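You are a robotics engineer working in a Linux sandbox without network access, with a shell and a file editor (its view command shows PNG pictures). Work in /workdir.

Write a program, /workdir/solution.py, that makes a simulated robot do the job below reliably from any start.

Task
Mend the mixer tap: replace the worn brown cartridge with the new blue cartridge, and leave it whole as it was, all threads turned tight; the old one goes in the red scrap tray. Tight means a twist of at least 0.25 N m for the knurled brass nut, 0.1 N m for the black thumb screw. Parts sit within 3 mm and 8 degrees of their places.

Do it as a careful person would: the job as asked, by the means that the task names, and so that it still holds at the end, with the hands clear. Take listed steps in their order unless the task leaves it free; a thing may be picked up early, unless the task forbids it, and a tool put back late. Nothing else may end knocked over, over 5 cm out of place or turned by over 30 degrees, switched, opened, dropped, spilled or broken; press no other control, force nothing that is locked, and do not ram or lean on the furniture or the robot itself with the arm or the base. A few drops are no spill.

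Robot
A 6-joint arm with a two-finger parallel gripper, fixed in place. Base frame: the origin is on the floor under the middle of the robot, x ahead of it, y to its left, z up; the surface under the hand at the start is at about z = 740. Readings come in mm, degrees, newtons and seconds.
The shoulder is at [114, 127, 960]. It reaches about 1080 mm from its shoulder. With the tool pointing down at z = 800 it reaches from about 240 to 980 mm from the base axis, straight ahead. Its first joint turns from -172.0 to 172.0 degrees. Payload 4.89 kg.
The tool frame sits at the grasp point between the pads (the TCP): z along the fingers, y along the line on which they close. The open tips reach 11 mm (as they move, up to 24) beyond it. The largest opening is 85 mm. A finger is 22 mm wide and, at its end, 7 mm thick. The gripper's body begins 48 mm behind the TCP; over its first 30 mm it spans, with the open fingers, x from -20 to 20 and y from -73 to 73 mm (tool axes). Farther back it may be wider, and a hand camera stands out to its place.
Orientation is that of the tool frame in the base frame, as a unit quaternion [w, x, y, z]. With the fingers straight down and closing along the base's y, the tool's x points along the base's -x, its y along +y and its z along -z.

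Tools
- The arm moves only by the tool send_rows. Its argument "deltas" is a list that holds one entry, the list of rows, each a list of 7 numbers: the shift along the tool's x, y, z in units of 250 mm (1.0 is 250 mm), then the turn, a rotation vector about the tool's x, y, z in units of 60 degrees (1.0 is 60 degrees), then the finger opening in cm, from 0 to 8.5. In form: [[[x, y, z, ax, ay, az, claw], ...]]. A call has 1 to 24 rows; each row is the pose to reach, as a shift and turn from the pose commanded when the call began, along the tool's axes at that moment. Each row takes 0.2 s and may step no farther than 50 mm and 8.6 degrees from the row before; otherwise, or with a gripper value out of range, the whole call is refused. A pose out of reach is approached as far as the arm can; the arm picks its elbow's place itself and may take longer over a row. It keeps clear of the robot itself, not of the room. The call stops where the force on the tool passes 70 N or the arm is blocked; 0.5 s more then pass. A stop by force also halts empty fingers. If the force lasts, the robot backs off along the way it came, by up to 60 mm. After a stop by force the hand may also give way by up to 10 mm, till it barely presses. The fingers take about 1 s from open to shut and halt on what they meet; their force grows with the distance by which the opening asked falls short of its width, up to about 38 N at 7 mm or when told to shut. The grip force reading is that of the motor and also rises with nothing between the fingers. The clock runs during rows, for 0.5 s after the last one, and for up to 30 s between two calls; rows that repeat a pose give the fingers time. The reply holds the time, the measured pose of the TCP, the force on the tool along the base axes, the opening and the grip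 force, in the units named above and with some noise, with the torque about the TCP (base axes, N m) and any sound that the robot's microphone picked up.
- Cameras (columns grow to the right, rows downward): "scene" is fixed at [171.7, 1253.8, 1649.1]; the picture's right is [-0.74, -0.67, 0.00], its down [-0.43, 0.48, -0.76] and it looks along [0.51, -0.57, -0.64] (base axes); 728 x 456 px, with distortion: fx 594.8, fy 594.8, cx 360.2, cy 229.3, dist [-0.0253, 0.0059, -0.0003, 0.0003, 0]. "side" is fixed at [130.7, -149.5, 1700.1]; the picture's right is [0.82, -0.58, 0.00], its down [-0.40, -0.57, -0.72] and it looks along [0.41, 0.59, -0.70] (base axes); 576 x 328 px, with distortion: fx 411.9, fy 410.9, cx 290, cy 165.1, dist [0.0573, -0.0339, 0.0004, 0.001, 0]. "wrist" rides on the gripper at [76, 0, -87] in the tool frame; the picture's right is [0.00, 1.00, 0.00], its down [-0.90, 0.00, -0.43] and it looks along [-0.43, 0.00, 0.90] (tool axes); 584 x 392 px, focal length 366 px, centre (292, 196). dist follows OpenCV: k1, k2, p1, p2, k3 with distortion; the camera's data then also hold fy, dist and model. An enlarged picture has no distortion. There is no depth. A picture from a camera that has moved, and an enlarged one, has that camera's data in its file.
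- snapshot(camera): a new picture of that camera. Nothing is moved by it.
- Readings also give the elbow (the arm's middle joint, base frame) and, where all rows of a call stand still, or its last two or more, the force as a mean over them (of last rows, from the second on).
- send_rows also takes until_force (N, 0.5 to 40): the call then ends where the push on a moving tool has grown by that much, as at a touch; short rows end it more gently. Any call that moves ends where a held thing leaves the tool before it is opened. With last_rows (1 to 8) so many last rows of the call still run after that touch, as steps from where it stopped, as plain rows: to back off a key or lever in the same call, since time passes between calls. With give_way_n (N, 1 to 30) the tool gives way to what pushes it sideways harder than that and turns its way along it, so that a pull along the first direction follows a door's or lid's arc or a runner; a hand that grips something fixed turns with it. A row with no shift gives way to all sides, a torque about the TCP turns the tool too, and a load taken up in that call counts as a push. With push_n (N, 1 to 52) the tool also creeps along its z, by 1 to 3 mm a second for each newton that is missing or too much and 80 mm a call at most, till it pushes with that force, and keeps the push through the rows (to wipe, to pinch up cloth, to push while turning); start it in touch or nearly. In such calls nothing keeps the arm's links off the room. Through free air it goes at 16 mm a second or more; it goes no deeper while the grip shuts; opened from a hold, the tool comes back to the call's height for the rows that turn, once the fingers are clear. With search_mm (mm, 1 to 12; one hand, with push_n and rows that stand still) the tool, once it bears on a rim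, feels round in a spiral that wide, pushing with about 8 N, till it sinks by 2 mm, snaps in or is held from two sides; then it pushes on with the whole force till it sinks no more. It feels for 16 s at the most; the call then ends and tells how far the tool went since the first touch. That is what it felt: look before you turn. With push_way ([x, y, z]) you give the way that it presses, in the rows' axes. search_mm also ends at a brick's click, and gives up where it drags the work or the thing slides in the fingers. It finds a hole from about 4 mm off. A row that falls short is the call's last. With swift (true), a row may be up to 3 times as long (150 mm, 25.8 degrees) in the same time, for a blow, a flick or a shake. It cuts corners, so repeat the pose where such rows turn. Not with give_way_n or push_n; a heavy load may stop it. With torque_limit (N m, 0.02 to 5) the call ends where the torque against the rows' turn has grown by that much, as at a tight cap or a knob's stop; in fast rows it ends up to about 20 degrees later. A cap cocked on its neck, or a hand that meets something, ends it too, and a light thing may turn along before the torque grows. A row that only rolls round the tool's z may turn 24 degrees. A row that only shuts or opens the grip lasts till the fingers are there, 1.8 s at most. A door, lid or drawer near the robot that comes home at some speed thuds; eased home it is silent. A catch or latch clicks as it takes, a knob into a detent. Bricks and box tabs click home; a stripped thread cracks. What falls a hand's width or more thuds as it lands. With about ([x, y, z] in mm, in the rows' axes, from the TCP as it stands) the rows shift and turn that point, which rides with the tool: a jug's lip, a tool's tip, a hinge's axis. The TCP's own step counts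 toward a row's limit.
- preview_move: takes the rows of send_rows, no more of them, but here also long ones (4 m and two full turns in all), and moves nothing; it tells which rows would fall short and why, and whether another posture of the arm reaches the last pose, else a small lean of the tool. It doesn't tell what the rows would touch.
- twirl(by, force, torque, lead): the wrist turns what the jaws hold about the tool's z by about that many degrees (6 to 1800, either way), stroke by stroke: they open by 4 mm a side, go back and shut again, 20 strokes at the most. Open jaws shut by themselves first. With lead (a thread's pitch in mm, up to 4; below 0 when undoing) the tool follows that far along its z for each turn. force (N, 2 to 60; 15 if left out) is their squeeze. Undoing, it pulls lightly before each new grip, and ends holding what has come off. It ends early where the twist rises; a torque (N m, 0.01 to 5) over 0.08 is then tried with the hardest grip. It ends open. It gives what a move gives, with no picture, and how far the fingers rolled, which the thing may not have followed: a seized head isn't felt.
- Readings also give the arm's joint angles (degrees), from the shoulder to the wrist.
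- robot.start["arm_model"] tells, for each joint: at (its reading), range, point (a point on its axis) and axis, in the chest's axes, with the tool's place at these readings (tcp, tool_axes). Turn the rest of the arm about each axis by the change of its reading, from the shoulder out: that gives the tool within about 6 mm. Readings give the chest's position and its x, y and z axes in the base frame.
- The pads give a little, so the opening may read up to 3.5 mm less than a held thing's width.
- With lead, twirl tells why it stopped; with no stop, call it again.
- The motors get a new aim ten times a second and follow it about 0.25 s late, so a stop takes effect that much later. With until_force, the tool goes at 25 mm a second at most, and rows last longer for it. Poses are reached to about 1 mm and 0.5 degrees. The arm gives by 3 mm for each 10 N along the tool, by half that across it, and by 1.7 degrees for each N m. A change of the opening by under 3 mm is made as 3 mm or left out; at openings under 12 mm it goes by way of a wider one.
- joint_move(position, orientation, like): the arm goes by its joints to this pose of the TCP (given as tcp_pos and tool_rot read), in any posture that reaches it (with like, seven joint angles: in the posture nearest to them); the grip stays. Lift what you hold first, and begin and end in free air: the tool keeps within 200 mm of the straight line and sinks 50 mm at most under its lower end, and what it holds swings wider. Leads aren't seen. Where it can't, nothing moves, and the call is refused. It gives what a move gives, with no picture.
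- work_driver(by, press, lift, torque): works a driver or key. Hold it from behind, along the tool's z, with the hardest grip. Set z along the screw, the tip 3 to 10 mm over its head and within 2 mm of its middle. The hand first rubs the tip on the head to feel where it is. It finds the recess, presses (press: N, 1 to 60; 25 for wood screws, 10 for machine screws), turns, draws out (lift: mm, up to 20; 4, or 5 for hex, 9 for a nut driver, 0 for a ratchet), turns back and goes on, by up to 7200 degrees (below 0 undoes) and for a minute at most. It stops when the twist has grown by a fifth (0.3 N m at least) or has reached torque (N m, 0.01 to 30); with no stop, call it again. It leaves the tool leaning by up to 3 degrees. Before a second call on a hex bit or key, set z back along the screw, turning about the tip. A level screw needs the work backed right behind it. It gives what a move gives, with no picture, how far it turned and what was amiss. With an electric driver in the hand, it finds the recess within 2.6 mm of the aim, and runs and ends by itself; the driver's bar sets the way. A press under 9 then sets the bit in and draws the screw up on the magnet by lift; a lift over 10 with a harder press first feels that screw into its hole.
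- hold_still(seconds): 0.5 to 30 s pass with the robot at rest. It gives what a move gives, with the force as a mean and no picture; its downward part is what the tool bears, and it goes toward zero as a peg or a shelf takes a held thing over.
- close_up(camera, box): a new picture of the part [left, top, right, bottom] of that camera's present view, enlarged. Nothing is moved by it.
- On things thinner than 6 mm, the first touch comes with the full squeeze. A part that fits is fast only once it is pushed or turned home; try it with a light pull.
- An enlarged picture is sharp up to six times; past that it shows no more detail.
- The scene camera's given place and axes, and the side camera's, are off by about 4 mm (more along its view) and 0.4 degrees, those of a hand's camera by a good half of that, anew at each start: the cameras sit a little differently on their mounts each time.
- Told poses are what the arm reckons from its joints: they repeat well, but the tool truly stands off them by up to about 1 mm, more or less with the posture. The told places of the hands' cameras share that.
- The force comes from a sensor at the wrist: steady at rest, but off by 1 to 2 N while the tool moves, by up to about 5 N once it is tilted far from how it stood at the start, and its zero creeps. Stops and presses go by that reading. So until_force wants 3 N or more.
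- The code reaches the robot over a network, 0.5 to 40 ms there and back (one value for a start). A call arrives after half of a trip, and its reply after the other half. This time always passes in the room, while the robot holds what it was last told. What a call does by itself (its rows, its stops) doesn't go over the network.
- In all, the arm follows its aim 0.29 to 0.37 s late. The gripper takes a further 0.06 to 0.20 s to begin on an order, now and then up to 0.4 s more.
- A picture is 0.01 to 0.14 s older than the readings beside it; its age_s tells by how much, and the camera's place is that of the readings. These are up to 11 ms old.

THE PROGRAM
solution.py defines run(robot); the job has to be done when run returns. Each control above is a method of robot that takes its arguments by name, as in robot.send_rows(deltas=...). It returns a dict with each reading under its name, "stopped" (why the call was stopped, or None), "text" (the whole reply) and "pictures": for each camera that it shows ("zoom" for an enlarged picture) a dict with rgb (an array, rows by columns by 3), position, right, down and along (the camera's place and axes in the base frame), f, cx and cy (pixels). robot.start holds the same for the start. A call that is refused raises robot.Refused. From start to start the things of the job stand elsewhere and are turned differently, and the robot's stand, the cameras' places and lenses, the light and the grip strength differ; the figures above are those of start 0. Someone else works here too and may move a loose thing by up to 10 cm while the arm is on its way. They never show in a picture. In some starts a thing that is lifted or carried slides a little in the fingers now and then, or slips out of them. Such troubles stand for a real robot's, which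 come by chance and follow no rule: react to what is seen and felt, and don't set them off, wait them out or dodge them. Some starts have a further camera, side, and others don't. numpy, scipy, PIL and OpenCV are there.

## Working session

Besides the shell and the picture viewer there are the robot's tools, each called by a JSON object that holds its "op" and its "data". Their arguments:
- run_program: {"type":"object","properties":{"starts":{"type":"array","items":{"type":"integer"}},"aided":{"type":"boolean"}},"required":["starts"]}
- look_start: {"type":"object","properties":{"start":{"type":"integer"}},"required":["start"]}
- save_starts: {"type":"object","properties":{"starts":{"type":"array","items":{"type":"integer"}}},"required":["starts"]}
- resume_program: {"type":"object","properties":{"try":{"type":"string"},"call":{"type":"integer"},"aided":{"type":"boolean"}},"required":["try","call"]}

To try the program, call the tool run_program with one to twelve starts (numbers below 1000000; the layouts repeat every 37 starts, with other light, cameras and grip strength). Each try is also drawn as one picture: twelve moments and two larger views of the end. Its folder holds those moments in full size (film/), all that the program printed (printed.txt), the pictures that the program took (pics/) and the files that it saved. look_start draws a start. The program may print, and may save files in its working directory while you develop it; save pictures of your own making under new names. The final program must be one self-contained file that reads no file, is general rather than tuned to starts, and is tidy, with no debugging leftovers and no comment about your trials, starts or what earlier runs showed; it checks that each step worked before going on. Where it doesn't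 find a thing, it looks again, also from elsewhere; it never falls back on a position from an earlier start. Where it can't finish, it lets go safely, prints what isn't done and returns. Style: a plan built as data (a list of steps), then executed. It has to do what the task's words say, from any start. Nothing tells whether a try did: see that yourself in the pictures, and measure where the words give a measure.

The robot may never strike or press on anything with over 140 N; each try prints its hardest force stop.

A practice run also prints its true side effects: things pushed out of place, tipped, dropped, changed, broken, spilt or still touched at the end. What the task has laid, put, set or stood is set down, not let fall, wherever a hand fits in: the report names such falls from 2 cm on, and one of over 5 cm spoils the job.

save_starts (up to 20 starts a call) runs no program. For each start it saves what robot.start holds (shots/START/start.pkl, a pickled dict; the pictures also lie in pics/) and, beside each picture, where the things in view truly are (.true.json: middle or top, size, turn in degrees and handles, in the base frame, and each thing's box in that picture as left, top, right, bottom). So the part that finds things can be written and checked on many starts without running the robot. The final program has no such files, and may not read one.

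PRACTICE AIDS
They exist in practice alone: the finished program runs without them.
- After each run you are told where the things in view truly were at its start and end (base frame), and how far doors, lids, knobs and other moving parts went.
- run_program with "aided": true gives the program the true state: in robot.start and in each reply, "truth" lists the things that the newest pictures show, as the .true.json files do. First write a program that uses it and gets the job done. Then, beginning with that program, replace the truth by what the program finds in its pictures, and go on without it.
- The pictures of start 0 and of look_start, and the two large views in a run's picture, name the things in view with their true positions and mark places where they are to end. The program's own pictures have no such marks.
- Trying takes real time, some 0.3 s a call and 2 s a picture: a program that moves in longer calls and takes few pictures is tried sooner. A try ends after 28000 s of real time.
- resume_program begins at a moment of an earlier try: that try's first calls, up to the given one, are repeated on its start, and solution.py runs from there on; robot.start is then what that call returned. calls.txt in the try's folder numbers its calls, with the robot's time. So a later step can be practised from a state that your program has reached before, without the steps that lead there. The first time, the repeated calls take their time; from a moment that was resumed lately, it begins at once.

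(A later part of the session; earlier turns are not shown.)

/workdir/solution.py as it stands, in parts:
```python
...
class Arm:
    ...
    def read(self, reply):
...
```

```bash
cd /workdir && cat src/p4*.py
```

```text
# ----------------------------------------------------------- what is where

HAND = "hand"
SURE = 0.5  # the share of a thing's edges that must be found


class Bench:
    """Keeps track of where the things are, by looking with the hand's camera."""

    def __init__(self, robot):
        self.robot = robot
        self.arm = Arm(robot)
        self.parts = make_parts()
        self.things = [form for part in self.parts.values() for form in part.forms]
        self.tap, self.tray = self.parts["tap"], self.parts["tray"]
        self.lens = View(robot.start["pictures"]["wrist"])
        self.mount = inverse(self.arm.pose) @ self.lens.told
        self.error = np.eye(4)  # how the camera truly sits against its told place
        self.board = None
        self.green = None

    # -- the record

    def place_of(self, part):
        if part.holder is None:
            return part.pose
        return (self.arm.pose if part.holder is HAND else self.place_of(part.holder)) @ part.pose

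    def seat_of(self, part):
        return self.place_of(part.base) @ shift(z=part.seat)

    @staticmethod
    def note(part, holder, pose):
        """Notes that the part has this form now, and this pose on holder."""
        for form in part.forms:
            form.holder = form.pose = None
        part.holder, part.pose = holder, pose

    def attach(self, part, holder, place=None):
        """Notes that the part is now carried by holder, at this place in the base frame."""
        place = self.place_of(part) if place is None else place
        self.note(part, holder, np.eye(4))
        part.pose = inverse(self.place_of(part)) @ place

    @staticmethod
    def form_of(part):
        return next((form for form in part.forms if form.pose is not None), None)

    def root(self, part):
        """The loose or held thing that carries the part, or else the part itself."""
        return self.root(part.holder) if isinstance(part.holder, Part) else part

    def riders(self, holder):
        return [part for part in self.things if part.holder is holder and part.pose is not None]

    def held(self):
        return next(iter(self.riders(HAND)), None)

    def loose(self):
        return self.riders(None)

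    def shape_of(self, part, without=None):
        """The part with all that it carries, in its own frame."""
        carried = [rider for rider in self.riders(part) if rider is not without]
        return sum((self.shape_of(rider, without).at(rider.pose) for rider in carried), part.shape)

    def surroundings(self, part=None):
        """All that stands on the bench but this part."""
        return sum((self.shape_of(each, part).at(each.pose) for each in self.loose() if each is not part), Shape())

    def in_the_way(self, part, tool):
        """What may hide the part from the camera, with the tool at this pose."""
        hand, held = fingers(self.arm.gap), self.held()
        if held not in (None, part):
            hand += self.shape_of(held).at(held.pose)
        return (hand.at(tool) + self.surroundings(part)).bulk()

    def floor_at(self, xy, part=None):
        """The height on which a part rests at this place."""
        for thing in self.loose():
            if thing.deck and part not in (self.tap, self.tray):
                if thing.deck.holds(apply(inverse(thing.pose), [*xy, thing.pose[2, 3] + 1])):
                    return thing.pose[2, 3] + thing.deck.solids[0][3][2]
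        on_board = np.all(np.abs(apply(inverse(self.board), [*xy, 0])[:2]) < BOARD_HALF)
        return BOARD_Z if on_board else TABLE_Z

    # -- taking pictures

    def aloft(self, pose):
        return self.arm.eased(at_height(pose, max(pose[2, 3], TRAVEL_Z)))

    def travel(self, target):
        """Goes over everything to the place above target, at travelling height."""
        arm = self.arm
        if arm.aim[2, 3] < TRAVEL_Z - 2:
            arm.line(self.aloft(arm.aim), step=25)
        arm.go(self.aloft(target), rest=1)

    def wide_view(self):
        view = View(self.robot.snapshot(camera="wrist")["pictures"]["wrist"])
        view.camera = view.told @ self.error
        return view

    def focus(self, part):
        """The edges by which the part is measured, in the base frame."""
        edges = self.shape_of(part).edges
        return Shape(edges[norm(edges[:, 0, :2]) < (80 if part is self.tray else 30)]).at(self.place_of(part))

    def close_view(self, part, margin=40):
        pixels = self.lens.project(self.focus(part).edges[:, 0], self.arm.pose @ self.mount @ self.error)
        size = self.lens.size
        half = size / 2 * np.clip(np.max((np.ptp(pixels, axis=0) + margin) / size), 0.2, 1.0)
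        middle = np.clip((pixels.min(0) + pixels.max(0)) / 2, half, size - half)
        reply = self.robot.close_up(camera="wrist", box=[int(side) for side in (*(middle - half), *(middle + half))])
        view = View(reply["pictures"]["zoom"], self.in_the_way(part, self.arm.pose))
        view.camera = view.told @ self.error
        return view

    def viewpoints(self, part, wrist, target=None):
        """Poses of the tool from which most of the part, or of a target's edges, is in sight."""
        target = target or self.focus(part) + self.shape_of(part).at(self.place_of(part)).bulk()
        middle = pointing_down(target.edges[:, 0].mean(0), TRAVEL_Z, 0)
        offsets = ((45, 0), (30, 55), (30, -55), (80, 0)) if self.held() else ((0, 0), (-50, 0), (-100, 0))
        for swing in (0, 60, -60, 120, -120, 180):
            for x, y in offsets:
                tool = self.aloft(self.arm.with_wrist(middle, np.clip(wrap(wrist + swing), -160, 160)) @ shift(-x, -y))
                camera = tool @ self.mount
                seen = target.seen_from(camera[:3, 3], self.in_the_way(part, tool))
                count = self.lens.shows(self.lens.project(seen[:, 0], camera), 10).sum()
                if self.arm.can_reach(tool) and count >= 0.75 * len(target.seen_from(camera[:3, 3], Shape())):
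                    yield tool
                    break

    def overlook(self, x=0.0, y=0.0, swing=0.0):
        """Takes a picture of the board from high up, aimed at this point of it."""
        middle, heading = apply(self.board, [x, y, 0])[:2], heading_of(self.board) + 180
        for back in range(110, 900, 10):
            pose = pointing_down(middle + back * towards(heading), 1100, heading + swing)
            if self.arm.can_reach(pose):
                self.travel(pose)
                break
        return self.wide_view()

    # -- reading them

    def matches(self, view, points, paint):
        """Where a grid of points shows this paint."""
        colours = cv2.GaussianBlur(view.colours(points), (0, 0), 0.7)
        return (norm(tint(colours) - self.green - paint[0]) < paint[1]) & (colours.sum(-1) > 20)

    def settle(self, part, pose, view, radius):
        """Fits a part that rests near this pose; gives the better pose and how well it fits."""
        shape, cell = self.shape_of(part), max(0.6, 1.5 / view.scale(pose[:3, 3]))
        turns = (0, -4, 4, -8, 8) if len(part.turns) > 1 else (0,)
        pose, = scan(shape, pose, view, grid((0, 0), radius, cell), cell, turns)
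        if part.keyed and cell < 0.7:
            pose, = scan(shape, pose, view, grid((0, 0), 0.9, 0.3), 0.3, range(0, 360, 5))
        level, freedom = shift(*pose[:3, 3]), (3, 3, 0.3, 0, 0, 5 * (len(turns) > 1))
        better, _, share = fit(shape.at(inverse(level) @ pose), level, [view], freedom, windows=(2 * cell, cell, 0.5))
        pose = better @ inverse(level) @ pose
        inside = apply(pose, 0.85 * view.outline(shape, pose)[0])
        return pose, share * (len(inside) > 0 and self.matches(view, inside[None], part.paint).mean() > 0.15)

    def spot(self, part, view, centre, half):
        """Searches a picture for a loose part, within half of centre; gives its pose and how well it fits."""
        view.others = self.in_the_way(part, self.arm.pose)
        points = grid(centre, half, 3.0, BOARD_Z + 0.6 * min(part.height, 45))
        likely = cv2.blur(self.matches(view, points, part.paint).astype(np.float32), (11, 11)) > 0.15
        for other in self.loose():
            if other not in (part, self.tray):
                likely &= norm(points[..., :2] - xy_of(other.pose)) > (30 if other is self.tap else 20)
        if not likely.any():
            return None, 0.0
        middle = points[likely].mean(0)
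        heading = heading_of(self.board) + 180 if part.pose is None else heading_of(part.pose)
        pose = standing(middle, self.floor_at(centre, part) if np.max(half) < 50 else BOARD_Z, heading) @ part.rest
        guesses = scan(self.shape_of(part), pose, view, points[likely] - middle, 3.0, part.turns, count=4)
        guesses = [at_height(guess, self.floor_at(xy_of(guess), part) + part.rest[2, 3]) for guess in guesses]
        return max((self.settle(part, guess, view, 9) for guess in guesses), key=lambda found: found[1])

    def identify(self, forms, view, centre, half):
        """Notes the one of a part's forms that a picture bears out best; gives it, or None."""
        self.note(forms[0], None, None)
        pose, share, form = max(((*self.spot(form, view, centre, half), form) for form in forms), key=lambda f: f[1])
        if share > SURE:
            self.note(form, None, pose)
        return self.form_of(form)

    def review(self):
        """Follows the loose things that the camera should show, in case one was moved; gives the picture."""
        view = self.wide_view()
        for part in self.loose():
            view.others = self.in_the_way(part, self.arm.pose)
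            _, pixels, _ = view.outline(self.shape_of(part), part.pose)
            whole = self.shape_of(part).at(part.pose).seen_from(view.camera[:3, 3], Shape())
            if view.shows(pixels, 6).sum() > 0.75 * len(whole):
                pose, share = self.settle(part, part.pose, view, 9)
                if share <= SURE:
                    pose, share = self.spot(part, view, xy_of(part.pose), 130)
                if share > SURE and norm(xy_of(pose) - xy_of(part.pose)) > 4:
                    part.pose = pose
        return view

    def measure(self, part):
        """Measures a loose part from where the hand is; tells whether it stands about where it was."""
        pose, share = self.settle(part, part.pose, self.close_view(part), 6)
        if share > SURE:
            part.pose = pose
        return share > SURE

    def inspect(self, part):
        """Measures how a part sits in the fingers; tells whether it was made out."""
        view, place = self.close_view(part), self.place_of(part)
        pivot = self.arm.pose @ shift(z=finger_reach(self.arm.gap) - 7)
        shape = (part.shape + self.shape_of(part).bulk()).at(inverse(pivot) @ place)
        freedom, best = (4, 1, 4, 1.5, 6, 4 * (len(part.turns) > 1)), 0.0
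        for lean in (0, -6, 6, -12, 12, -20, 20):
            offsets = apply(pivot, grid((0, 0), (9, 1.5) if best else 1.5, 0.5)) - pivot[:3, 3]
            guess, = scan(shape, pivot @ turn(y=lean), view, offsets, 0.5)
            pose, _, share = fit(shape, guess, [view], freedom, windows=(2, 1.5, 1, 0.7, 0.5))
            if share > best:
                best, found = share, pose
            if best > SURE + 0.2:
                break
        if best > SURE:
            self.attach(part, HAND, found @ inverse(pivot) @ place)
        return best > SURE

    def gauge(self, part, wrist):
        """Looks for a part on its base, and measures how it sits there; tells whether it was made out."""
        self.note(part, part.base, shift(z=part.seat))
        self.locate(part, wrist)
        view, shape = self.close_view(part, 70), part.shape + self.shape_of(part).bulk()
        heights = np.outer(np.arange(-2, part.entry + 2, 0.5), [0, 0, 1])
        guess, = scan(shape, self.seat_of(part), view, heights, 0.7)
        freedom = (0.7, 0.7, 3, 2, 3, 4 * (len(part.turns) > 1))
        pose, _, share = fit(shape, guess, [view], freedom, windows=(2, 1.5, 1, 0.7, 0.5))
        if share > SURE:
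            self.attach(part, part.base, pose)
        return share > SURE

    # -- going to look

    def seek(self, part):
        """Finds a part that has gone astray, on its base or on the bench, however it has come to rest."""
        form, part = self.form_of(part), part.forms[0]
        last = xy_of(self.board if form is None else self.place_of(form))
        if part.base and self.root(part.base) is self.tap and norm(last - xy_of(self.tap.pose)) < 30:
            if self.gauge(part, 0) or self.gauge(part, 120):
                return
        x, y, _ = apply(inverse(self.board), [*last, 0])
        for place in ((x, y, 0), (x, y + 80, 70), (x, y - 80, -70), (-100, 200, 0), (-100, -200, 0)):
            self.note(part, None, None)
            form = self.identify(part.forms, self.overlook(*place), xy_of(self.board), (330, 480))
            for tool in islice(self.viewpoints(form, 0), 2) if form else ():
                self.travel(tool)
                centre, view = xy_of(form.pose), self.close_view(form, 110)
                if self.identify(part.forms, view, centre, 36):
                    return
                self.note(form, None, standing(centre, BOARD_Z) @ form.rest)
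        self.note(part, None, None)
        raise Trouble(f"the {part.name} is nowhere to be seen")

    def locate(self, part, wrist=0.0):
        """Measures where a part is, from close by, and follows it if it was moved; gives the form that it has."""
        for _ in range(4):
            if self.form_of(part) is None:
                self.seek(part)
            thing = self.root(self.form_of(part))
            before = xy_of(thing.pose)
            for tool in islice(self.viewpoints(thing, wrist), 2):
                self.travel(tool)
                self.review()
                if norm(xy_of(thing.pose) - before) > 25:
                    break
                if self.measure(thing):
                    return self.form_of(part)
            else:
                self.seek(thing)
        raise Trouble(f"the {part.name} can't be made out")

    def calibrate(self):
        """Finds how the camera sits on the hand, from pictures of the tap taken all round."""
        tap, views, places = self.tap, [], []
        shape = self.shape_of(tap)
        for wrist in (-120, 0, 120):
            self.travel(next(self.viewpoints(tap, wrist), self.arm.aim))
            views += [self.wide_view(), self.close_view(tap)]
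            views[-2].others = views[-1].others
            places += scan(shape, tap.pose, views[-1], grid((0, 0), 18, 0.8), 0.8)
        places = np.array(places)[:, :3, 3]
        drift = np.mean([(places.mean(0) - place) @ view.camera[:3, :3] for place, view in zip(places, views[1::2])], 0)
        for view in views:
            view.camera = view.camera @ shift(*drift)
        pose, error, share = fit(shape, standing(places.mean(0), BOARD_Z, heading_of(tap.pose)), views,
                                 (3, 3, 0, 0, 0, 3), (4, 4, 6, 0.5, 0.5, 0.5), windows=(3, 2, 1.5, 1, 0.7, 0.5, 0.5))
        if share < SURE + 0.1:
            raise Trouble("the pictures of the tap don't agree")
        tap.pose, self.error = pose, self.error @ shift(*drift) @ error
```

```bash
cd /workdir && cat src/p5*.py
```

```text
# ----------------------------------------------------------------- the job

STROKE = 330.0
SLANT = 45.0  # a fallen part is taken at this slant, so that it can be tipped up by twice as much
LEANS = (0, 8, -8, 16, -16, 24, -24, 32, -32)


class Job(Bench):
    """The steps of the repair. Each can be run again after a trouble, and goes on from what it finds."""

    def __init__(self, robot):
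        super().__init__(robot)
        self.room = None  # points on the bench, and which of them were seen to be bare
        self.span = 0.0   # the width of what was last clasped

    # -- where the hand can go

    def can_work_at(self, tool):
        return all(map(self.arm.can_reach, (tool, shift(z=18) @ tool, self.aloft(tool))))

    def is_clear(self, part, tool, opening, margin):
        """Whether the hand and the wrist keep off the bench and all but this part, at this pose."""
        others, hand = self.surroundings(part), apply(tool, hand_points(opening))
        wrist = np.vstack([self.arm.wrist_joints(tool), apply(tool, [0, 0, -150])])
        wrist = wrist[wrist[:, 2] < BOARD_Z + 230]
        x, y, z = apply(inverse(self.board), wrist).T
        return (hand[:, 2].min() > self.floor_at(xy_of(tool)) + 1 and not others.holds(hand, margin).any()
                and np.all((x < BOARD_HALF[0]) & (abs(y) < BOARD_HALF[1]) & (z > 70))
                and not others.holds(wrist, 65).any())

    @staticmethod
    def grasp(part, side, lean=0.0):
        """The tool's pose on a part, in the part's frame."""
        back = finger_reach(part.width) - 7 + 12 * abs(np.sin(np.radians(lean)))
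        return shift(z=part.pinch + 7) @ turn(z=side) @ turn(y=lean) @ shift(z=back) @ turn(x=180)

    def choose_grasp(self, part, place, leans=LEANS):
        """The handiest pose in which to take the part at this place, or None."""
        options = []
        for rank, side in enumerate(part.sides):
            for order, lean in enumerate((SLANT * towards(side)[0] if part.tipped else 0, *leans)):
                grasp = self.grasp(part, side, lean)
                if self.can_work_at(place @ grasp):
                    fits = part.pitch or not part.base or self.can_work_at(self.seat_of(part) @ grasp)
                    cost = 8 * order + 50 * (not fits) + rank * (len(part.turns) > 1)
                    options.append((cost + abs(self.arm.posture(place @ grasp)[1]) / 60, place @ grasp))
        for margin in (5, 2):
            for _, tool in sorted(options, key=lambda option: option[0]):
                if isinstance(part.holder, Part) or self.is_clear(part, tool, part.width + 14, margin):
                    return tool
        return None

    # -- taking

    def surround(self, part, tool):
        """Brings the open jaws down round the part."""
        arm = self.arm
        arm.opening = part.width + 14
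        self.travel(tool)
        above = shift(z=part.height - part.pinch + 6) @ tool
        arm.line(arm.eased(above), step=30)
        if part.holder is None:
            before = part.pose
            if not self.measure(part):
                raise Trouble(f"the {part.name} is no longer where it was")
            above, tool = (part.pose @ inverse(before) @ pose for pose in (above, tool))
        arm.trim(arm.eased(above), within=1.0)
        if not arm.line(tool, step=4.0, until_force=4.0):
            raise Trouble(f"the fingers met something over the {part.name}")
        arm.trim(tool)
        arm.tare()

    def has_grip(self):
        return abs(self.arm.gap - self.span) < 4

    def check_grip(self, part):
        if not self.has_grip():
            raise Trouble(f"the {part.name} isn't between the fingers")

    def check_hold(self, part):
        self.check_grip(part)
        if not self.inspect(part):
            raise Trouble(f"the {part.name} can't be made out in the hand")

    def clasp(self, part):
        self.span = part.width
        self.arm.grip(0)
        self.check_grip(part)

    def lift(self, part):
        """Draws the clasped part off the tap, or off the bench."""
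        arm, holder, pose = self.arm, part.holder, part.pose
        self.attach(part, HAND)
        free = arm.eased(shift(z=part.entry + 4 if holder else 8) @ arm.aim)
        if not arm.line(free, step=4.0, until_force=max(7, part.snap)) and self.has_grip():
            self.note(part, holder, pose)
            raise Trouble(f"the {part.name} doesn't come free")
        self.check_grip(part)
        for rider in self.riders(part):
            rider.pose = shift(z=rider.seat)
        arm.line(self.aloft(arm.aim), step=25, rest=1)
        self.check_hold(part)

    def take(self, part):
        """Picks the part up; or its neighbour, if that leaves no room for the fingers."""
        part = self.locate(part)
        place = self.place_of(part)
        others = [other for other in self.loose() if other.width and other is not part]
        others.sort(key=lambda other: norm(xy_of(other.pose) - xy_of(place)))
        for each in [part] + [other for other in others if norm(xy_of(other.pose) - xy_of(place)) < 110]:
            each = part if each is part else self.locate(each)
            tool = self.choose_grasp(each, self.place_of(each))
            if tool is not None:
                self.surround(each, tool)
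                self.clasp(each)
                return self.lift(each)
        raise Trouble(f"the hand can't get at the {part.name}")

    def fetch(self, part, goal_of):
        """Gets the part into the hand, in a hold that reaches its goal; stands it up first if it fell over."""
        for _ in range(12):
            held = self.held()
            slanted = held is not None and lean_of(held.pose) > SLANT - 8
            if held is None:
                self.take(part)
            elif held is part and not (slanted and part.stands) and goal_of(part) is not None:
                return
            elif held in part.forms[1:] and slanted and (held.pose[2, 0] < 0):
                self.note(held.tipped, HAND, held.pose @ held.lay)
            else:
                self.lay_aside(held)
        raise Trouble(f"the hand gets no good hold on the {part.name}")

    # -- setting down

    def release(self, part, holder, pose):
        """Opens the jaws and rises, leaving the part at this pose on holder."""
        self.note(part, holder, pose)
        self.arm.grip(self.span + 12)
        self.arm.line(self.aloft(self.arm.aim), step=15, rest=1)

    def set_down(self, part, goal):
        """Stands the held part at goal, feeling for the surface."""
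        arm = self.arm
        self.travel(goal @ inverse(part.pose))
        arm.line(arm.eased(shift(z=25) @ goal @ inverse(part.pose)), step=30, rest=1)
        self.check_hold(part)
        tool = goal @ inverse(part.pose)
        touched = not arm.line(shift(z=6) @ tool, step=4.0, until_force=4.0) or arm.feel_down(tool[2, 3] - 4)
        self.check_grip(part)
        if not touched or arm.pose[2, 3] > tool[2, 3] + 3:
            raise Trouble(f"the {part.name} doesn't meet the surface where it should")
        place = self.place_of(part)
        self.release(part, None, standing(xy_of(place), goal[2, 3] - part.rest[2, 3], heading_of(place)) @ part.rest)

    def poses_at(self, part, point):
        """Poses in which the held part can be stood on this point, the handiest first."""
        goals = [standing(point, point[2], heading) @ part.rest for heading in ANY_SIDE]
        goals.sort(key=lambda goal: abs(self.arm.posture(goal @ inverse(part.pose))[1]))
        return (goal for goal in goals if self.can_work_at(goal @ inverse(part.pose)))

    def parking_place(self, part):
        """A bare, roomy place for the held part, from which it can well be taken again; or None."""
        points, bare = self.room
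        bare = bare.copy()
        for edge in self.surroundings().edges[:, 0]:
            bare &= norm(points[..., :2] - edge[:2]) > 4
        space = 5.0 * cv2.distanceTransform(np.pad(bare, 1).astype(np.uint8), cv2.DIST_L2, 5)[1:-1, 1:-1]
        to_tap = norm(points[..., :2] - xy_of(self.tap.pose))
        to_others = np.min([norm(points[..., :2] - xy_of(other.pose)) for other in self.loose()], 0)
        cost = to_tap / 8 + 3 * np.maximum(0, 55 - space) + np.maximum(0, 100 - to_others)
        cost += 6 * (BOARD_Z - points[..., 2])
        usable = ((space > 30) & (to_tap > 115))[::3, ::3]
        for point in points[::3, ::3][usable][np.argsort(cost[::3, ::3][usable])]:
            for goal in self.poses_at(part, point):
                local = (apply(goal, part.shape.edges[:, 0]) - points[0, 0]) @ self.board[:3, :2]
                if (map_coordinates(space, local.T / 5.0, order=1).min() > 8
                        and self.is_clear(part, goal @ inverse(part.pose), self.span + 12, 12)
                        and self.choose_grasp(part, goal, leans=()) is not None):
                    return goal
        return None

    def lay_aside(self, part):
        """Sets the held part down on a bare place, after a look at that place."""
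        if not part.stands:
            self.note(part.forms[1], HAND, part.pose @ inverse(part.forms[1].lay))
            part = part.forms[1]
        for _ in range(4):
            goal = self.parking_place(part)
            if goal is None:
                break
            patch = (ring(self.span / 2 + 14, 0) + ring(8, 0)).at(standing(xy_of(goal), goal[2, 3] - part.rest[2, 3]))
            self.travel(next(self.viewpoints(None, 0, patch), goal @ inverse(part.pose)))
            view = self.review()
            points = patch.seen_from(view.camera[:3, 3], self.in_the_way(None, self.arm.pose))[None, :, 0]
            bare = points.size and (self.matches(view, points, GREEN) | self.matches(view, points, TAN)).mean() > 0.85
            if bare and self.is_clear(part, goal @ inverse(part.pose), self.span + 12, 8):
                return self.set_down(part, goal)
            self.room[1][norm(self.room[0][..., :2] - xy_of(goal)) < 20] = False
        raise Trouble(f"there is no room for the {part.name}")

    # -- threads

    def is_fast(self):
        """Tries the clasped part with a light pull."""
        self.arm.rest()
        height = self.arm.aim[2, 3]
        fast = self.arm.load(-5.0, 3.0)
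        self.arm.line(at_height(self.arm.aim, height), step=2.5)
        return fast

    def over_thread(self, part):
        """The tool's pose on a threaded part, as far as that is screwed down."""
        return self.seat_of(part) @ shift(z=part.pose[2, 3] - part.seat) @ self.grasp(part, 0)

    def stroke(self, part, angle, **options):
        """Turns the clasped part along its thread; tells whether it went all the way."""
        arm, before = self.arm, self.arm.wrist
        went = arm.roll(angle, part.pitch * angle / 360, **options)
        height = part.pose[2, 3] - part.pitch * (arm.wrist - before) / 360
        part.pose = shift(z=np.clip(height, part.seat, part.seat + part.thread))
        return went

    def swing_back(self, part, wrist):
        """Opens the jaws and rolls back to this angle of the last joint, level with the part."""
        arm = self.arm
        arm.grip(part.width + 10)
        arm.roll(wrist - arm.wrist, arm.aim[2, 3] - self.over_thread(part)[2, 3])

    def undo(self, part):
        """Unscrews the part till a light pull lifts it; ends with the jaws on it."""
        self.locate(part)
        self.surround(part, self.arm.with_wrist(self.over_thread(part), STROKE / 2))
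        for _ in range(8):
            self.clasp(part)
            self.stroke(part, -STROKE)
            if part.pose[2, 3] > part.seat + part.thread - 0.1 and not self.is_fast():
                return
            self.swing_back(part, STROKE / 2)
        raise Trouble(f"the {part.name} doesn't come off its thread")

    def wind_up(self, part, zero):
        """Turns on by degrees while the twist grows; tells whether it reached the part's torque."""
        twists = [0.0]
        while self.arm.wrist < WRIST_LIMIT - 3:
            self.stroke(part, 3.0)
            twists.append(self.arm.twist - zero)
            if np.mean(twists[-2:]) >= part.torque:
                return True
            if len(twists) > 4 and max(twists[-3:]) < 0.05:
                break
        return False

    def drive(self, part):
        """One stroke down the thread: brisk at first, slow near the seat; tells whether the part is tight."""
        arm = self.arm
        arm.rest()
        zero = arm.twist
        self.clasp(part)
        arm.rise(-4.0 * GIVE)
        brisk = min(STROKE / 2 - arm.wrist, 360 * (part.pose[2, 3] - part.seat) / part.pitch - 200)
        free = brisk < 24 or self.stroke(part, brisk, torque_limit=0.12)
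        while arm.wrist < STROKE / 2 - 5:
            if not free and self.wind_up(part, zero):
                return True
            free = not free or self.stroke(part, min(120.0, STROKE / 2 - arm.wrist), step=5.0, torque_limit=0.07)
        return False

    def tighten(self, part):
        self.surround(part, self.arm.with_wrist(self.over_thread(part), -STROKE / 2))
        for _ in range(9):
            if self.drive(part):
                self.arm.rest()
                return self.release(part, part.base, shift(z=part.seat))
            self.swing_back(part, -STROKE / 2)
        raise Trouble(f"the {part.name} doesn't get tight")

    # -- fitting

    def check_seat(self, part, slack=1.5):
        """Looks whether a part is on its base, and within slack of its seat."""
        if not self.gauge(part, self.arm.wrist):
            self.seek(part)
        if part.holder is not part.base:
            raise Trouble(f"the {part.name} isn't on the tap")
        if part.pose[2, 3] - part.seat > slack:
            raise Trouble(f"the {part.name} stands {part.pose[2, 3] - part.seat:.1f} mm over its seat")
        part.pose = shift(z=part.seat)

    def tap_goal(self, part):
        """The held part's place on the tap, or None if this hold doesn't get it there."""
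        seat, upright = self.seat_of(part), lean_of(part.pose) < SLANT - 8
        goals = self.poses_at(part, seat[:3, 3]) if part.pitch else [seat]
        for goal in goals:
            tool = goal @ inverse(part.pose)
            if self.can_work_at(tool) and (upright or self.is_clear(part, shift(z=part.thread) @ tool, self.span, 0)):
                return goal
        return None

    def offer(self, part):
        """Brings the part to the tap and feels it in, till it rests on its seat or its thread."""
        arm = self.arm
        self.fetch(part, self.tap_goal)
        self.locate(self.tap, arm.posture(self.seat_of(part) @ inverse(part.pose))[1] * (not part.pitch))
        self.fetch(part, self.tap_goal)
        self.travel(self.tap_goal(part) @ inverse(part.pose))
        self.check_hold(part)
        goal = self.tap_goal(part)
        if goal is None:
            raise Trouble(f"the {part.name} has shifted in the hand")
        tool, foot = goal @ inverse(part.pose), part.pose[:3, 3]
        above, bottom = arm.eased(shift(z=part.entry + 4) @ tool), tool[2, 3] + part.thread
        arm.trim(self.aloft(above), foot, within=1.0)
        if arm.line(above, step=4.0, until_force=4.0):
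            arm.trim(above, foot, within=0.3)
            arm.tare()
            way_down = shift(z=bottom - 3 - arm.aim[2, 3]) @ arm.aim
            way_down[:3, :3] = tool[:3, :3]
            if arm.line(way_down, step=1.5, until_force=4.0):
                raise Trouble(f"the {part.name} meets nothing where its seat should be")
        for push in (10, 16):
            self.check_grip(part)
            if arm.pose[2, 3] > bottom + 2:
                arm.feel_round(push)
        self.check_grip(part)
        if abs(arm.pose[2, 3] - bottom) > 3:
            raise Trouble(f"the {part.name} doesn't go on: it stands {arm.pose[2, 3] - bottom:.1f} mm high")

    def tray_goal(self, part):
        """A place in the scrap tray that this hold reaches, or None."""
        middle = xy_of(self.tray.pose)
        for inward in (0, 12, 24):
            xy = middle * (1 - inward / norm(middle))
            for goal in self.poses_at(part, [*xy, self.floor_at(xy)]):
                return goal
        return None

    def is_scrapped(self, part):
        if part.holder is not None or self.held() is not None:
            return False
        self.locate(self.tray)
        place = self.place_of(self.locate(part))
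        return np.abs(apply(inverse(self.tray.pose), place[:3, 3])[:2]).max() < 40

    # -- the steps

    def find_things(self):
        for _ in range(3):
            fixed = [name for name in self.robot.start["pictures"] if name != "wrist"]
            self.board = find_board([View(self.robot.snapshot(camera=name)["pictures"][name]) for name in fixed])
            if self.board is not None:
                break
            self.arm.go(turn(z=-20) @ self.arm.aim)
        else:
            raise Trouble("the work board is nowhere to be seen")
        view = self.overlook()
        self.green = np.median(tint(view.colours(apply(self.board, grid((0, 0), BOARD_HALF - 20, 8)))), (0, 1))
        for part in (self.tap, self.tray, self.parts["new"]):
            if not self.identify([part], view, xy_of(self.board), (270, 400)):
                self.seek(part)
        self.calibrate()
        view.camera = view.told @ self.error
        self.map_room(view)

    def map_room(self, view):
        """Notes where the board, and the table in front of it, are bare."""
        rim = frame(-BOARD_HALF[0], BOARD_HALF[0], BOARD_HALF[1], 0, spacing=10)
        self.board, _, _ = fit(rim, self.board, [view], (15, 15, 0, 0, 0, 4), windows=(30, 15, 8, 4))
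        points = apply(self.board, grid((-55, 0), BOARD_HALF + [55, 0], 5.0))
        on_board = apply(inverse(self.board), points)[..., 0] > -BOARD_HALF[0]
        points[~on_board, 2] = TABLE_Z
        bare = np.where(on_board, self.matches(view, points, GREEN), self.matches(view, points, TAN))
        bare = cv2.medianBlur(bare.astype(np.uint8), 3) > 0
        bare[1:] &= on_board[1:] == on_board[:-1]
        self.room = points, bare

    def loosen(self, part):
        """Unscrews the part and leaves it standing in its hole."""
        self.undo(part)
        self.arm.feel_down(self.arm.aim[2, 3] - 3)
        self.release(part, part.base, shift(z=part.seat + part.thread))

    def remove(self, part):
        if part.holder is part.base and part.pitch:
            self.undo(part)
            self.lift(part)
        elif part.holder is part.base:
            self.take(part)
        if self.held() is not None:
            self.lay_aside(self.held())

    def scrap(self, part):
        if self.is_scrapped(part):
            return
        self.fetch(part, self.tray_goal)
        self.locate(self.tray)
        self.fetch(part, self.tray_goal)
        self.set_down(part, self.tray_goal(part))
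        if not self.is_scrapped(part):
            raise Trouble(f"the {part.name} isn't in the scrap tray")

    def push_on(self, part):
        arm, force = self.arm, part.snap + 6.0
        self.offer(part)
        arm.rest()
        arm.load(force, 3 + 2 * GIVE * force)
        arm.load(0.0, 3 + 2 * GIVE * force)
        if part.snap and not self.is_fast():
            raise Trouble(f"the {part.name} hasn't snapped on")
        self.release(part, part.base, shift(z=part.seat))
        for rider in self.riders(part):
            rider.pose = shift(z=rider.seat + rider.thread)
        self.check_seat(part)

    def screw_on(self, part):
        if part.holder is part.base and not self.gauge(part, 0):
            self.seek(part)
        if part.holder is not part.base or part.pose[2, 3] > part.seat + part.thread + 2.5:
            self.offer(part)
            self.release(part, part.base, shift(z=part.seat + part.thread))
            self.locate(part, self.arm.wrist)
        self.tighten(part)
        self.check_seat(part)

    def recover(self):
        """After a trouble: frees the jaws, rises, and looks for what has left the hand."""
        arm, part = self.arm, self.held()
        arm.rest()
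        lost = part is not None and not self.has_grip()
        if lost:
            self.attach(part, None)
        if self.held() is None and arm.opening == 0:
            arm.grip(max(arm.gap, self.span) + 12)
        if arm.aim[2, 3] < TRAVEL_Z:
            arm.line(self.aloft(arm.aim), step=5.0, until_force=22)
        if lost:
            self.seek(part)

    def withdraw(self):
        """Sets down what the hand still holds and takes the hand clear of the work."""
        if self.held() is not None:
            self.lay_aside(self.held())
        if self.board is not None:
            self.overlook()

    def perform(self, text, step, names=(), shaken=False):
        """Runs a step, and again after each trouble; tells whether it was done."""
        for attempt in range(5):
            try:
                if attempt or shaken:
                    self.recover()
                step(self, *(self.parts[name] for name in names))
                return True
            except (Trouble, self.robot.Refused) as trouble:
                print(f"Could not {text}: {trouble}.")
        return False


PLAN = [
    ("find the tap, the new cartridge and the tray", Job.find_things, []),
    ("undo the thumb screw", Job.loosen, ["screw"]),
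    ("take off the lever, with the screw in it", Job.remove, ["lever"]),
    ("take off the cover", Job.remove, ["cover"]),
    ("take off the nut", Job.remove, ["nut"]),
    ("put the worn cartridge in the scrap tray", Job.scrap, ["old"]),
    ("put in the new cartridge", Job.push_on, ["new"]),
    ("screw the nut on tight", Job.screw_on, ["nut"]),
    ("press on the cover", Job.push_on, ["cover"]),
    ("put on the lever", Job.push_on, ["lever"]),
    ("turn the thumb screw tight", Job.screw_on, ["screw"]),
    ("see that the worn cartridge is still in the tray", Job.scrap, ["old"]),
    ("take the hand clear", Job.withdraw, []),
]


def run(robot):
    job = Job(robot)
    for index, step in enumerate(PLAN):
        if not job.perform(*step):
            job.perform("let go safely", Job.withdraw, shaken=True)
            print("Not done: " + "; ".join(text for text, *_ in PLAN[index:]) + ".")
            return
    print("The tap is mended.")
```

```bash
cd /workdir && cat devlog.py mk.sh lg.sh rp.py t10.py off.py; ls runs | tail -30
```

```text
# ======== development logging
np.set_printoptions(precision=2,suppress=True,linewidth=200)
import functools, json, traceback, time as _time
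_LOG=open('log.txt','w'); _S={'t':0,'n':0,'truth':{},'depth':0}
_NAMES={'tap':'mixer tap','worn cartridge':'worn brown cartridge','new cartridge':'blue cartridge','nut':'nut','cover':'chrome cover','lever':'tap lever','thumb screw':'black thumb screw','scrap tray':'red scrap tray'}
_MID={'tap':(29.7,0,45),'worn cartridge':(1.5,0,29),'new cartridge':(1.5,0,29),'nut':(0,0,13.5),'cover':(0,0,18),'lever':(36.5,0,14.5),'thumb screw':(0,0,11),'scrap tray':(0,0,11)}
def log(*a): print(f"{_S['t']:6.1f} #{_S['n']:<3d}"+' '*_S['depth'],*a,file=_LOG,flush=True)
def _v(T): return np.r_[T[:3,3],rotation_of(T)]
class _Robot:
    def __init__(s,r): s._r=r; s.start=r.start; s.Refused=r.Refused
    def __getattr__(s,name):
        f=getattr(s._r,name)
        def call(**kw):
            r=f(**kw); _S['n']+=1; _S['t']=r.get('time_s',_S['t'])
            if 'truth' in r:
                for t in r['truth']:
                    if 'centre' not in t: continue
                    t['n']=_S['n']; o=_S['truth'].get(t['name']); _S['truth'][t['name']]=t
                    if o and (np.abs(np.subtract(o['centre'],t['centre'])).max()>3 or abs((o.get('tilt') or 0)-(t.get('tilt') or 0))>5): log('  TRUTH',t['name'],o['centre'],f"#{o['n']} ->",t['centre'],t['yaw'],t.get('tilt'))
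            if name=='send_rows':
                rows=kw['deltas'][0]; L=np.array(rows[-1])*([250]*3+[60]*3+[10])
                extra=[l[:70] for l in r['text'].split('\n') if l.startswith(('heard','stopped','out of')) or 'reach' in l]
                log(f"  .{len(rows)} {np.round(L,1).tolist()} {({k:v for k,v in kw.items() if k!='deltas'}) or ''} p{r['tcp_pos']} j{r['joint angles'][-1]} F{r.get('mean force',r['force'])} T{r['wrist_torque'][2]} g{r['finger_gap']}",*extra)
            else: log('  .'+name,kw)
            return r
        return call
def _cmp(job,part):
    part=job.form_of(part)
    if part is None: return ''
    P=job.place_of(part); out=f"{part.name} at {P[:3,3]} h{heading_of(P):.1f} lean{lean_of(P):.1f}"
    if part.holder is not None: out+=f" rel{_v(part.pose if part.holder is not HAND else turn(x=180)@part.pose)}"
    while part.tipped: P=P@part.lay; part=part.tipped
    t=next((t for k,t in _S['truth'].items() if _NAMES[part.name] in k),None)
    if t and t['n']>=_S['n']-1: out+=f" | err{apply(P,_MID[part.name])-t['centre']} {wrap(heading_of(P)-t['yaw']+90):.1f} tilt{t.get('tilt')}"
    return out
def _wrap(cls,name):
    f=getattr(cls,name)
    @functools.wraps(f)
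    def g(self,*a,**k):
        parts=[x for x in a if isinstance(x,Part)]
        if name not in('spot','settle'): log('>',name,*[p.name for p in parts])
        _S['depth']+=1
        try: r=f(self,*a,**k)
        except Trouble as e:
            _S['depth']-=1
            if not hasattr(e,'seen'): e.seen=1; log('!',name,e,[(t['name'],t['centre'],t['yaw'],t.get('tilt'),t['n']) for p in parts for k,t in _S['truth'].items() if _NAMES[p.forms[0].name] in k])
            raise
        _S['depth']-=1
        if name=='settle': log('  settle',parts[0].name,r[0][:3,3],f'h{heading_of(r[0]):.0f} share {r[1]:.2f}')
        elif name=='spot': log('  spot',parts[0].name,r[0] if r[0] is None else r[0][:3,3],f'share {r[1]:.2f}')
        elif name=='calibrate': log('< cal',_v(self.error),_cmp(self,self.tap))
        elif name in('inspect','measure','gauge','seek'): log('<',name,r,f"s{_S.get('share',0):.2f}",_cmp(self,parts[0]))
        elif name in('is_fast','wind_up'): log('<',name,r)
        return r
    setattr(cls,name,g)
for _n in 'locate inspect spot settle calibrate seek measure gauge'.split(): _wrap(Bench,_n)
for _n in 'take surround lift set_down lay_aside undo tighten offer is_fast wind_up check_seat recover'.split(): _wrap(Job,_n)
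_fit=fit
def fit(*a,**k):
    r=_fit(*a,**k); _S['share']=r[2]; return r
_run=run
def run(robot):
    try: _run(_Robot(robot))
    except Exception:
        log(traceback.format_exc()); print(traceback.format_exc()[-500:])
#!/bin/bash
cd /workdir; cat src/p[1-9].py > solution.py
[ "$1" = final ] || cat devlog.py $1 >> solution.py
python3 -c "import ast;ast.parse(open('solution.py').read())"
#!/bin/bash
# lg.sh run from-pattern lines [raw]
f=$(ls -d runs/$1*)/log.txt
if [ -n "$4" ]; then sed -n "/$2/,\$p" $f | grep -v "TRUTH\|settle\|spot\|close_up\|snapshot\|> inspect\|> measure\|> locate" | head -$3 | sed 's/, 0\.0, 0\.0, 0\.0,/,0,0,0,/; s/  */ /g; s/; the.*//; s/force on the tool changed.*/F/' | cut -c1-185
else sed -n "/$2/,\$p" $f | grep -v "TRUTH\|  \.\|settle\|spot\|> inspect\|> measure\|> locate" | head -$3 | sed 's/  */ /g' | cut -c1-185; fi

exec(open('off.py').read())
import re
class Rb: Refused=KeyError
def nums(s): return np.array([float(x) for x in re.findall(r'-?\d+\.?\d*(?:e-?\d+)?',s)])
KEY={'tap':'tap','worn cartridge':'old','new cartridge':'new','nut':'nut','cover':'cover','lever':'lever','thumb screw':'screw','scrap tray':'tray'}
MID={'tap':(29.7,0,45),'old':(1.5,0,29),'new':(1.5,0,29),'nut':(0,0,13.5),'cover':(0,0,18),'lever':(36.5,0,14.5),'screw':(0,0,11),'tray':(0,0,11)}
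def job(run):
    rb=Rb(); rb.start=dev.start(int(run.split('start')[1])%37); j=Job(rb); L=open(run+'/log.txt').read()
    j.error=nudge(nums(re.search(r'< cal \[([^\]]*)\]',L).group(1))); return j,L
def events(L,kind):
    for m in re.finditer(r'#(\d+) +< '+kind+r' (True|False) s([\d.]+) ([a-z ]+) at \[([^\]]*)\] h(\S+) lean(\S+)(?: rel\[([^\]]*)\])? \| err\[([^\]]*)\] (\S+) tilt(\S+)',L):
        yield dict(n=int(m[1]),ok=m[2]=='True',s=float(m[3]),key=KEY[m[4]],at=nums(m[5]),h=float(m[6]),lean=float(m[7]),rel=None if m[8] is None else nums(m[8]),err=nums(m[9]),dyaw=float(m[10]),tilt=float(m[11]))
def pics(run):
    out={}
    for call,suffix in(('close_up','zoom'),('snapshot',None)):
        ns=[int(l.split()[0]) for l in open(run+'/calls.txt') if call in l]
        fs=[f for f in sorted(glob.glob(run+'/pics/*.png')) if ('zoom' in f)==(suffix=='zoom') and '/000_' not in f]
        out.update(zip(ns,fs))
    return out
exec(open('off.py').read())
import pickle
cams,poses=pickle.load(open('cal.pkl','rb'))
class Rb:
    Refused=KeyError
for r in sorted(glob.glob('runs/01[56]_*')):
    T=json.load(open(r+'/truth.json')); s=int(r.split('start')[1]); rb=Rb(); rb.start=dev.start(s); j=Job(rb)
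    j.board=find_board([View(q) for n,q in rb.start['pictures'].items() if n!='wrist'])
    W=[view(p) for p in sorted(glob.glob(r+'/pics/*wrist.png'))]; Z=[view(p) for p in sorted(glob.glob(r+'/pics/*zoom.png'))]
    t=T['chrome cover']; j.tap.pose=standing(np.array(t['centre'][:2])+[5,-4],749,t['yaw']-89)
    w=iter(W[2:]); z=iter(Z); j.travel=lambda p:None; j.wide_view=lambda:next(w); j.close_view=lambda p:next(z)
    t0=time.time(); j.calibrate(); t0=time.time()-t0
    p=j.parts['new']; c=T['blue cartridge']; v=Z[3]; v.camera=v.told@j.error
    q,sh=j.settle(p,standing(c['centre'],749,33),v,6)
    print(s,vec(j.error),vec(inverse(cams[r])@j.error),j.tap.pose[:2,3]-t['centre'][:2],f'{t0:.1f}s',apply(q,(1.5,0,29))-c['centre'],round(wrap(heading_of(q)-c['yaw']+90),1),round(sh,2))
import glob, json, dev, time
exec(''.join(open(f'src/p{k}.py').read() for k in (1,2,3,4,5)))
np.set_printoptions(precision=2,suppress=True,linewidth=200)
_d=dev.start(0); _w=View(_d['pictures']['wrist'])
MOUNT=inverse(pointing_down(_d['tcp_pos'],_d['tcp_pos'][2],180))@_w.told
def view(path,gap=85,err=np.eye(4)):
    v=View(dev.pic(path)); v.tool=v.told@inverse(MOUNT); v.others=fingers(gap).at(v.tool); v.camera=v.told@err; v.path=path; return v
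def draw(v,shape,pose,z=1,col=(255,0,255),im=None):
    if im is None: im=cv2.resize(np.ascontiguousarray(v.data['rgb']),None,fx=z,fy=z,interpolation=cv2.INTER_CUBIC)
    for p in v.outline(shape,pose)[1]:
        q=(p+.5)*z-.5
        if abs(q).max()<5000: cv2.circle(im,(int(round(q[0]*8)),int(round(q[1]*8))),6,col,-1,cv2.LINE_AA,3)
    return im
def save(ims,cols,out='v/a.png'):
    h=max(i.shape[0] for i in ims); w=max(i.shape[1] for i in ims); rows=-(-len(ims)//cols)
    M=np.zeros((h*rows,w*cols,3),np.uint8)
    for k,i in enumerate(ims): M[k//cols*h:k//cols*h+i.shape[0],k%cols*w:k%cols*w+i.shape[1]]=i
    cv2.imwrite(out,M[...,::-1])
def vec(T): return np.r_[T[:3,3],rotation_of(T)]
def bundle(sets,groups,cams,fixed=(),windows=(2,1.2,.8,.6,.5),campri=(3,3,3,.4,.4,.4)):
    """sets: dicts(views,pose,free,cam,solids(fn of params),names); groups: name->(builder(a,b),a,b)"""
    from scipy.sparse import lil_matrix
    G={k:np.array(v[1:],float) for k,v in groups.items()}; names=list(G)
    for w in windows:
        rows=[];n=2*len(names); ci={c:n+6*i for i,c in enumerate(cams)}; n+=6*len(cams); A=[];B=[];stat={k:[0,0,[]] for k in names}
        for s in sets: s['i']=n; n+=6
        for s in sets:
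            for v in s['views']:
                v.camera=v.told@cams[s['cam']]
                for k in s['names']:
                    f=groups[k][0]; e0=f(*G[k]).edges; sh=Shape(e0,s['solids'].solids)
                    pts,px,nr=v.outline(sh,s['pose']); ok=v.shows(px,6); pts,px,nr=pts[ok],px[ok],nr[ok]
                    if not len(pts): continue
                    idx=norm(pts[:,None]-e0[None,:,0]).argmin(1)
                    sc=v.scale(apply(s['pose'],pts)); off,fd=v.edges_near(px,nr,np.maximum(w*sc,1.5)); sg=np.hypot(.4,.12*sc)
                    J=np.zeros((len(pts),n))
                    d=lambda P,cam=None:((v.project(P,cam)-px)*nr).sum(1)/1e-3
                    for j in range(2):
                        e1=f(*(G[k]+np.eye(2)[j]*1e-3)).edges
                        if len(e1)!=len(e0): e1=2*e0-f(*(G[k]-np.eye(2)[j]*1e-3)).edges
                        J[:,2*names.index(k)+j]=d(apply(s['pose'],e1[idx,0]))
                    for j in range(6):
                        J[:,s['i']+j]=d(apply(s['pose']@nudge(np.eye(6)[j]*1e-3),pts))
                        J[:,ci[s['cam']]+j]=d(apply(s['pose'],pts),v.camera@nudge(np.eye(6)[j]*1e-3))
                    A.append((J/sg[:,None])[fd]); B.append((off/sg)[fd]); stat[k][0]+=len(pts); stat[k][1]+=(fd&(abs(off/sg)<2)).sum()
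        A=np.concatenate(A);B=np.concatenate(B); P=np.zeros(n);P0=np.zeros(n)
        for i,k in enumerate(names):
            for j in range(2): P[2*i+j]=1e4 if (k,j) in fixed else .5
        for c in cams: P[ci[c]:ci[c]+6]=2/np.array(campri); P0[ci[c]:ci[c]+6]=-vec(cams[c])
        for s in sets: P[s['i']:s['i']+6]=1/np.maximum(s['free'],1e-4)
        x=np.zeros(n)
        for it in range(15):
            W=1/(1+(A@x-B)**2); x=np.linalg.solve(A.T@(A*W[:,None])+np.diag(P**2),A.T@(W*B)+P**2*P0)
        for i,k in enumerate(names): G[k]+=x[2*i:2*i+2]
        for c in cams: cams[c]=cams[c]@nudge(x[ci[c]:ci[c]+6])
        for s in sets: s['pose']=s['pose']@nudge(x[s['i']:s['i']+6])
    for k in names: print(f'{k:12s}',G[k],stat[k][0],round(stat[k][1]/max(1,stat[k][0]),2))
    for c in cams: print(c,vec(cams[c]))
    return G
def hough(sets,cams,r0,r1,z0,z1,step=.1):
    R,Z=np.meshgrid(np.arange(r0,r1,step),np.arange(z1,z0,-step)); H=np.zeros_like(R); 
    ang=np.arange(0,360,6.)
    for s in sets:
        for v in s['views']:
            if v.data['f']<500: continue
            v.camera=v.told@cams[s['cam']]; g=np.sqrt(v.rgb+4)
            for a in ang:
                d=towards(a); d2=towards(a+.5)
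                p=v.project(apply(s['pose'],np.stack([R*d[0],R*d[1],Z],-1))); q=v.project(apply(s['pose'],np.stack([R*d2[0],R*d2[1],Z],-1)))
                t=q-p; nr=t[...,::-1]*[1,-1]/(norm(t)[...,None]+1e-9)
                e=norm(sample(g,p+nr*.7)-sample(g,p-nr*.7))*v.shows(p,3); H+=e/(e+.4)
    return R,Z,H
011_start0
012_start0
013_start0
015_start1
016_start10
016_start13
016_start2
016_start22
016_start28
016_start32
016_start5
016_start6
017_start1
018_start10
018_start11
018_start28
018_start30
018_start32
018_start4
018_start8
018_start9
019_start10
019_start11
019_start28
019_start30
019_start32
019_start4
019_start8
019_start9
020_start28
```

```bash
cd /workdir && ./mk.sh && python3 - <<'E'
import ast,builtins,sys
src=open('solution.py').read()
tree=ast.parse(src)
# crude undefined-name and attribute check
defined=set(dir(builtins))
for n in ast.walk(tree):
    if isinstance(n,(ast.FunctionDef,ast.ClassDef)): defined.add(n.name)
    if isinstance(n,ast.Name) and isinstance(n.ctx,ast.Store): defined.add(n.id)
    if isinstance(n,ast.arg): defined.add(n.arg)
    if isinstance(n,(ast.Import,ast.ImportFrom)):
        for a in n.names: defined.add((a.asname or a.name).split('.')[0])
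    if isinstance(n,ast.ExceptHandler) and n.name: defined.add(n.name)
print({n.id for n in ast.walk(tree) if isinstance(n,ast.Name) and isinstance(n.ctx,ast.Load) and n.id not in defined})
attrs={n.attr for n in ast.walk(tree) if isinstance(n,ast.Attribute) and isinstance(n.ctx,ast.Store)}|defined
print({n.attr for n in ast.walk(tree) if isinstance(n,ast.Attribute) and isinstance(n.ctx,ast.Load) and isinstance(n.value,ast.Name) and n.value.id in('self','arm','part','view','Job') and n.attr not in attrs})
E
```

```text
set()
set()
```

{"op": "run_program", "data": {"starts": [10,32], "aided": true}}

```text
start 10: the program ran to its end; ended at 608 s after 406 calls; force stops 0; side effects: none; picture: runs/021_start10/film.png
truly, at the start (base frame, mm): mixer tap middle [712.0, 563.0, 794.0], turned -52.0 degrees; blue cartridge middle [765.0, 376.0, 778.0], turned 80.0 degrees; tap lever middle [707.0, 559.0, 879.0], turned -52.0 degrees; chrome cover middle [736.0, 581.0, 845.0], turned -52.0 degrees; black thumb screw middle [736.0, 581.0, 884.0], turned -52.0 degrees; scrap top [708.0, 277.0, 753.0], turned 94.0 degrees
truly, at the end (base frame, mm): mixer tap middle [712.0, 562.0, 794.0], turned -52.0 degrees; blue cartridge middle [735.0, 580.0, 850.0], turned -52.0 degrees; tap lever middle [707.0, 558.0, 879.0], turned -52.0 degrees; chrome cover middle [736.0, 581.0, 845.0], turned -54.0 degrees; black thumb screw middle [736.0, 581.0, 884.0], turned 155.0 degrees; worn brown cartridge middle [708.0, 278.0, 782.0], turned 180.0 degrees; scrap top [708.0, 276.0, 753.0], turned 94.0 degrees; green work board middle [721.0, 509.0, 754.0], turned -85.0 degrees; red scrap tray middle [708.0, 276.0, 760.0], turned 94.0 degrees
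The tap is mended.

start 32: the program ran to its end; ended at 679 s after 457 calls; force stops 0; side effects: none; picture: runs/021_start32/film.png
truly, at the start (base frame, mm): mixer tap middle [826.0, 392.0, 794.0], turned -85.0 degrees; blue cartridge middle [965.0, 332.0, 778.0], turned 135.0 degrees; tap lever middle [820.0, 391.0, 879.0], turned -85.0 degrees; chrome cover middle [856.0, 394.0, 845.0], turned -85.0 degrees; black thumb screw middle [856.0, 394.0, 884.0], turned -85.0 degrees; scrap top [829.0, 100.0, 753.0], turned -89.0 degrees
truly, at the end (base frame, mm): mixer tap middle [826.0, 392.0, 794.0], turned -85.0 degrees; blue cartridge middle [854.0, 394.0, 850.0], turned -86.0 degrees; tap lever middle [819.0, 391.0, 879.0], turned -86.0 degrees; chrome cover middle [856.0, 394.0, 845.0], turned -85.0 degrees; black thumb screw middle [856.0, 394.0, 884.0], turned 119.0 degrees; worn brown cartridge middle [829.0, 101.0, 782.0], turned 179.0 degrees; scrap top [829.0, 100.0, 753.0], turned -89.0 degrees; green work board middle [870.0, 346.0, 754.0], turned -89.0 degrees; red scrap tray middle [829.0, 100.0, 760.0], turned -89.0 degrees
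Could not put in the new cartridge: the new cartridge meets nothing where its seat should be.
Could not put in the new cartridge: the new cartridge meets nothing where its seat should be.
The tap is mended.
```

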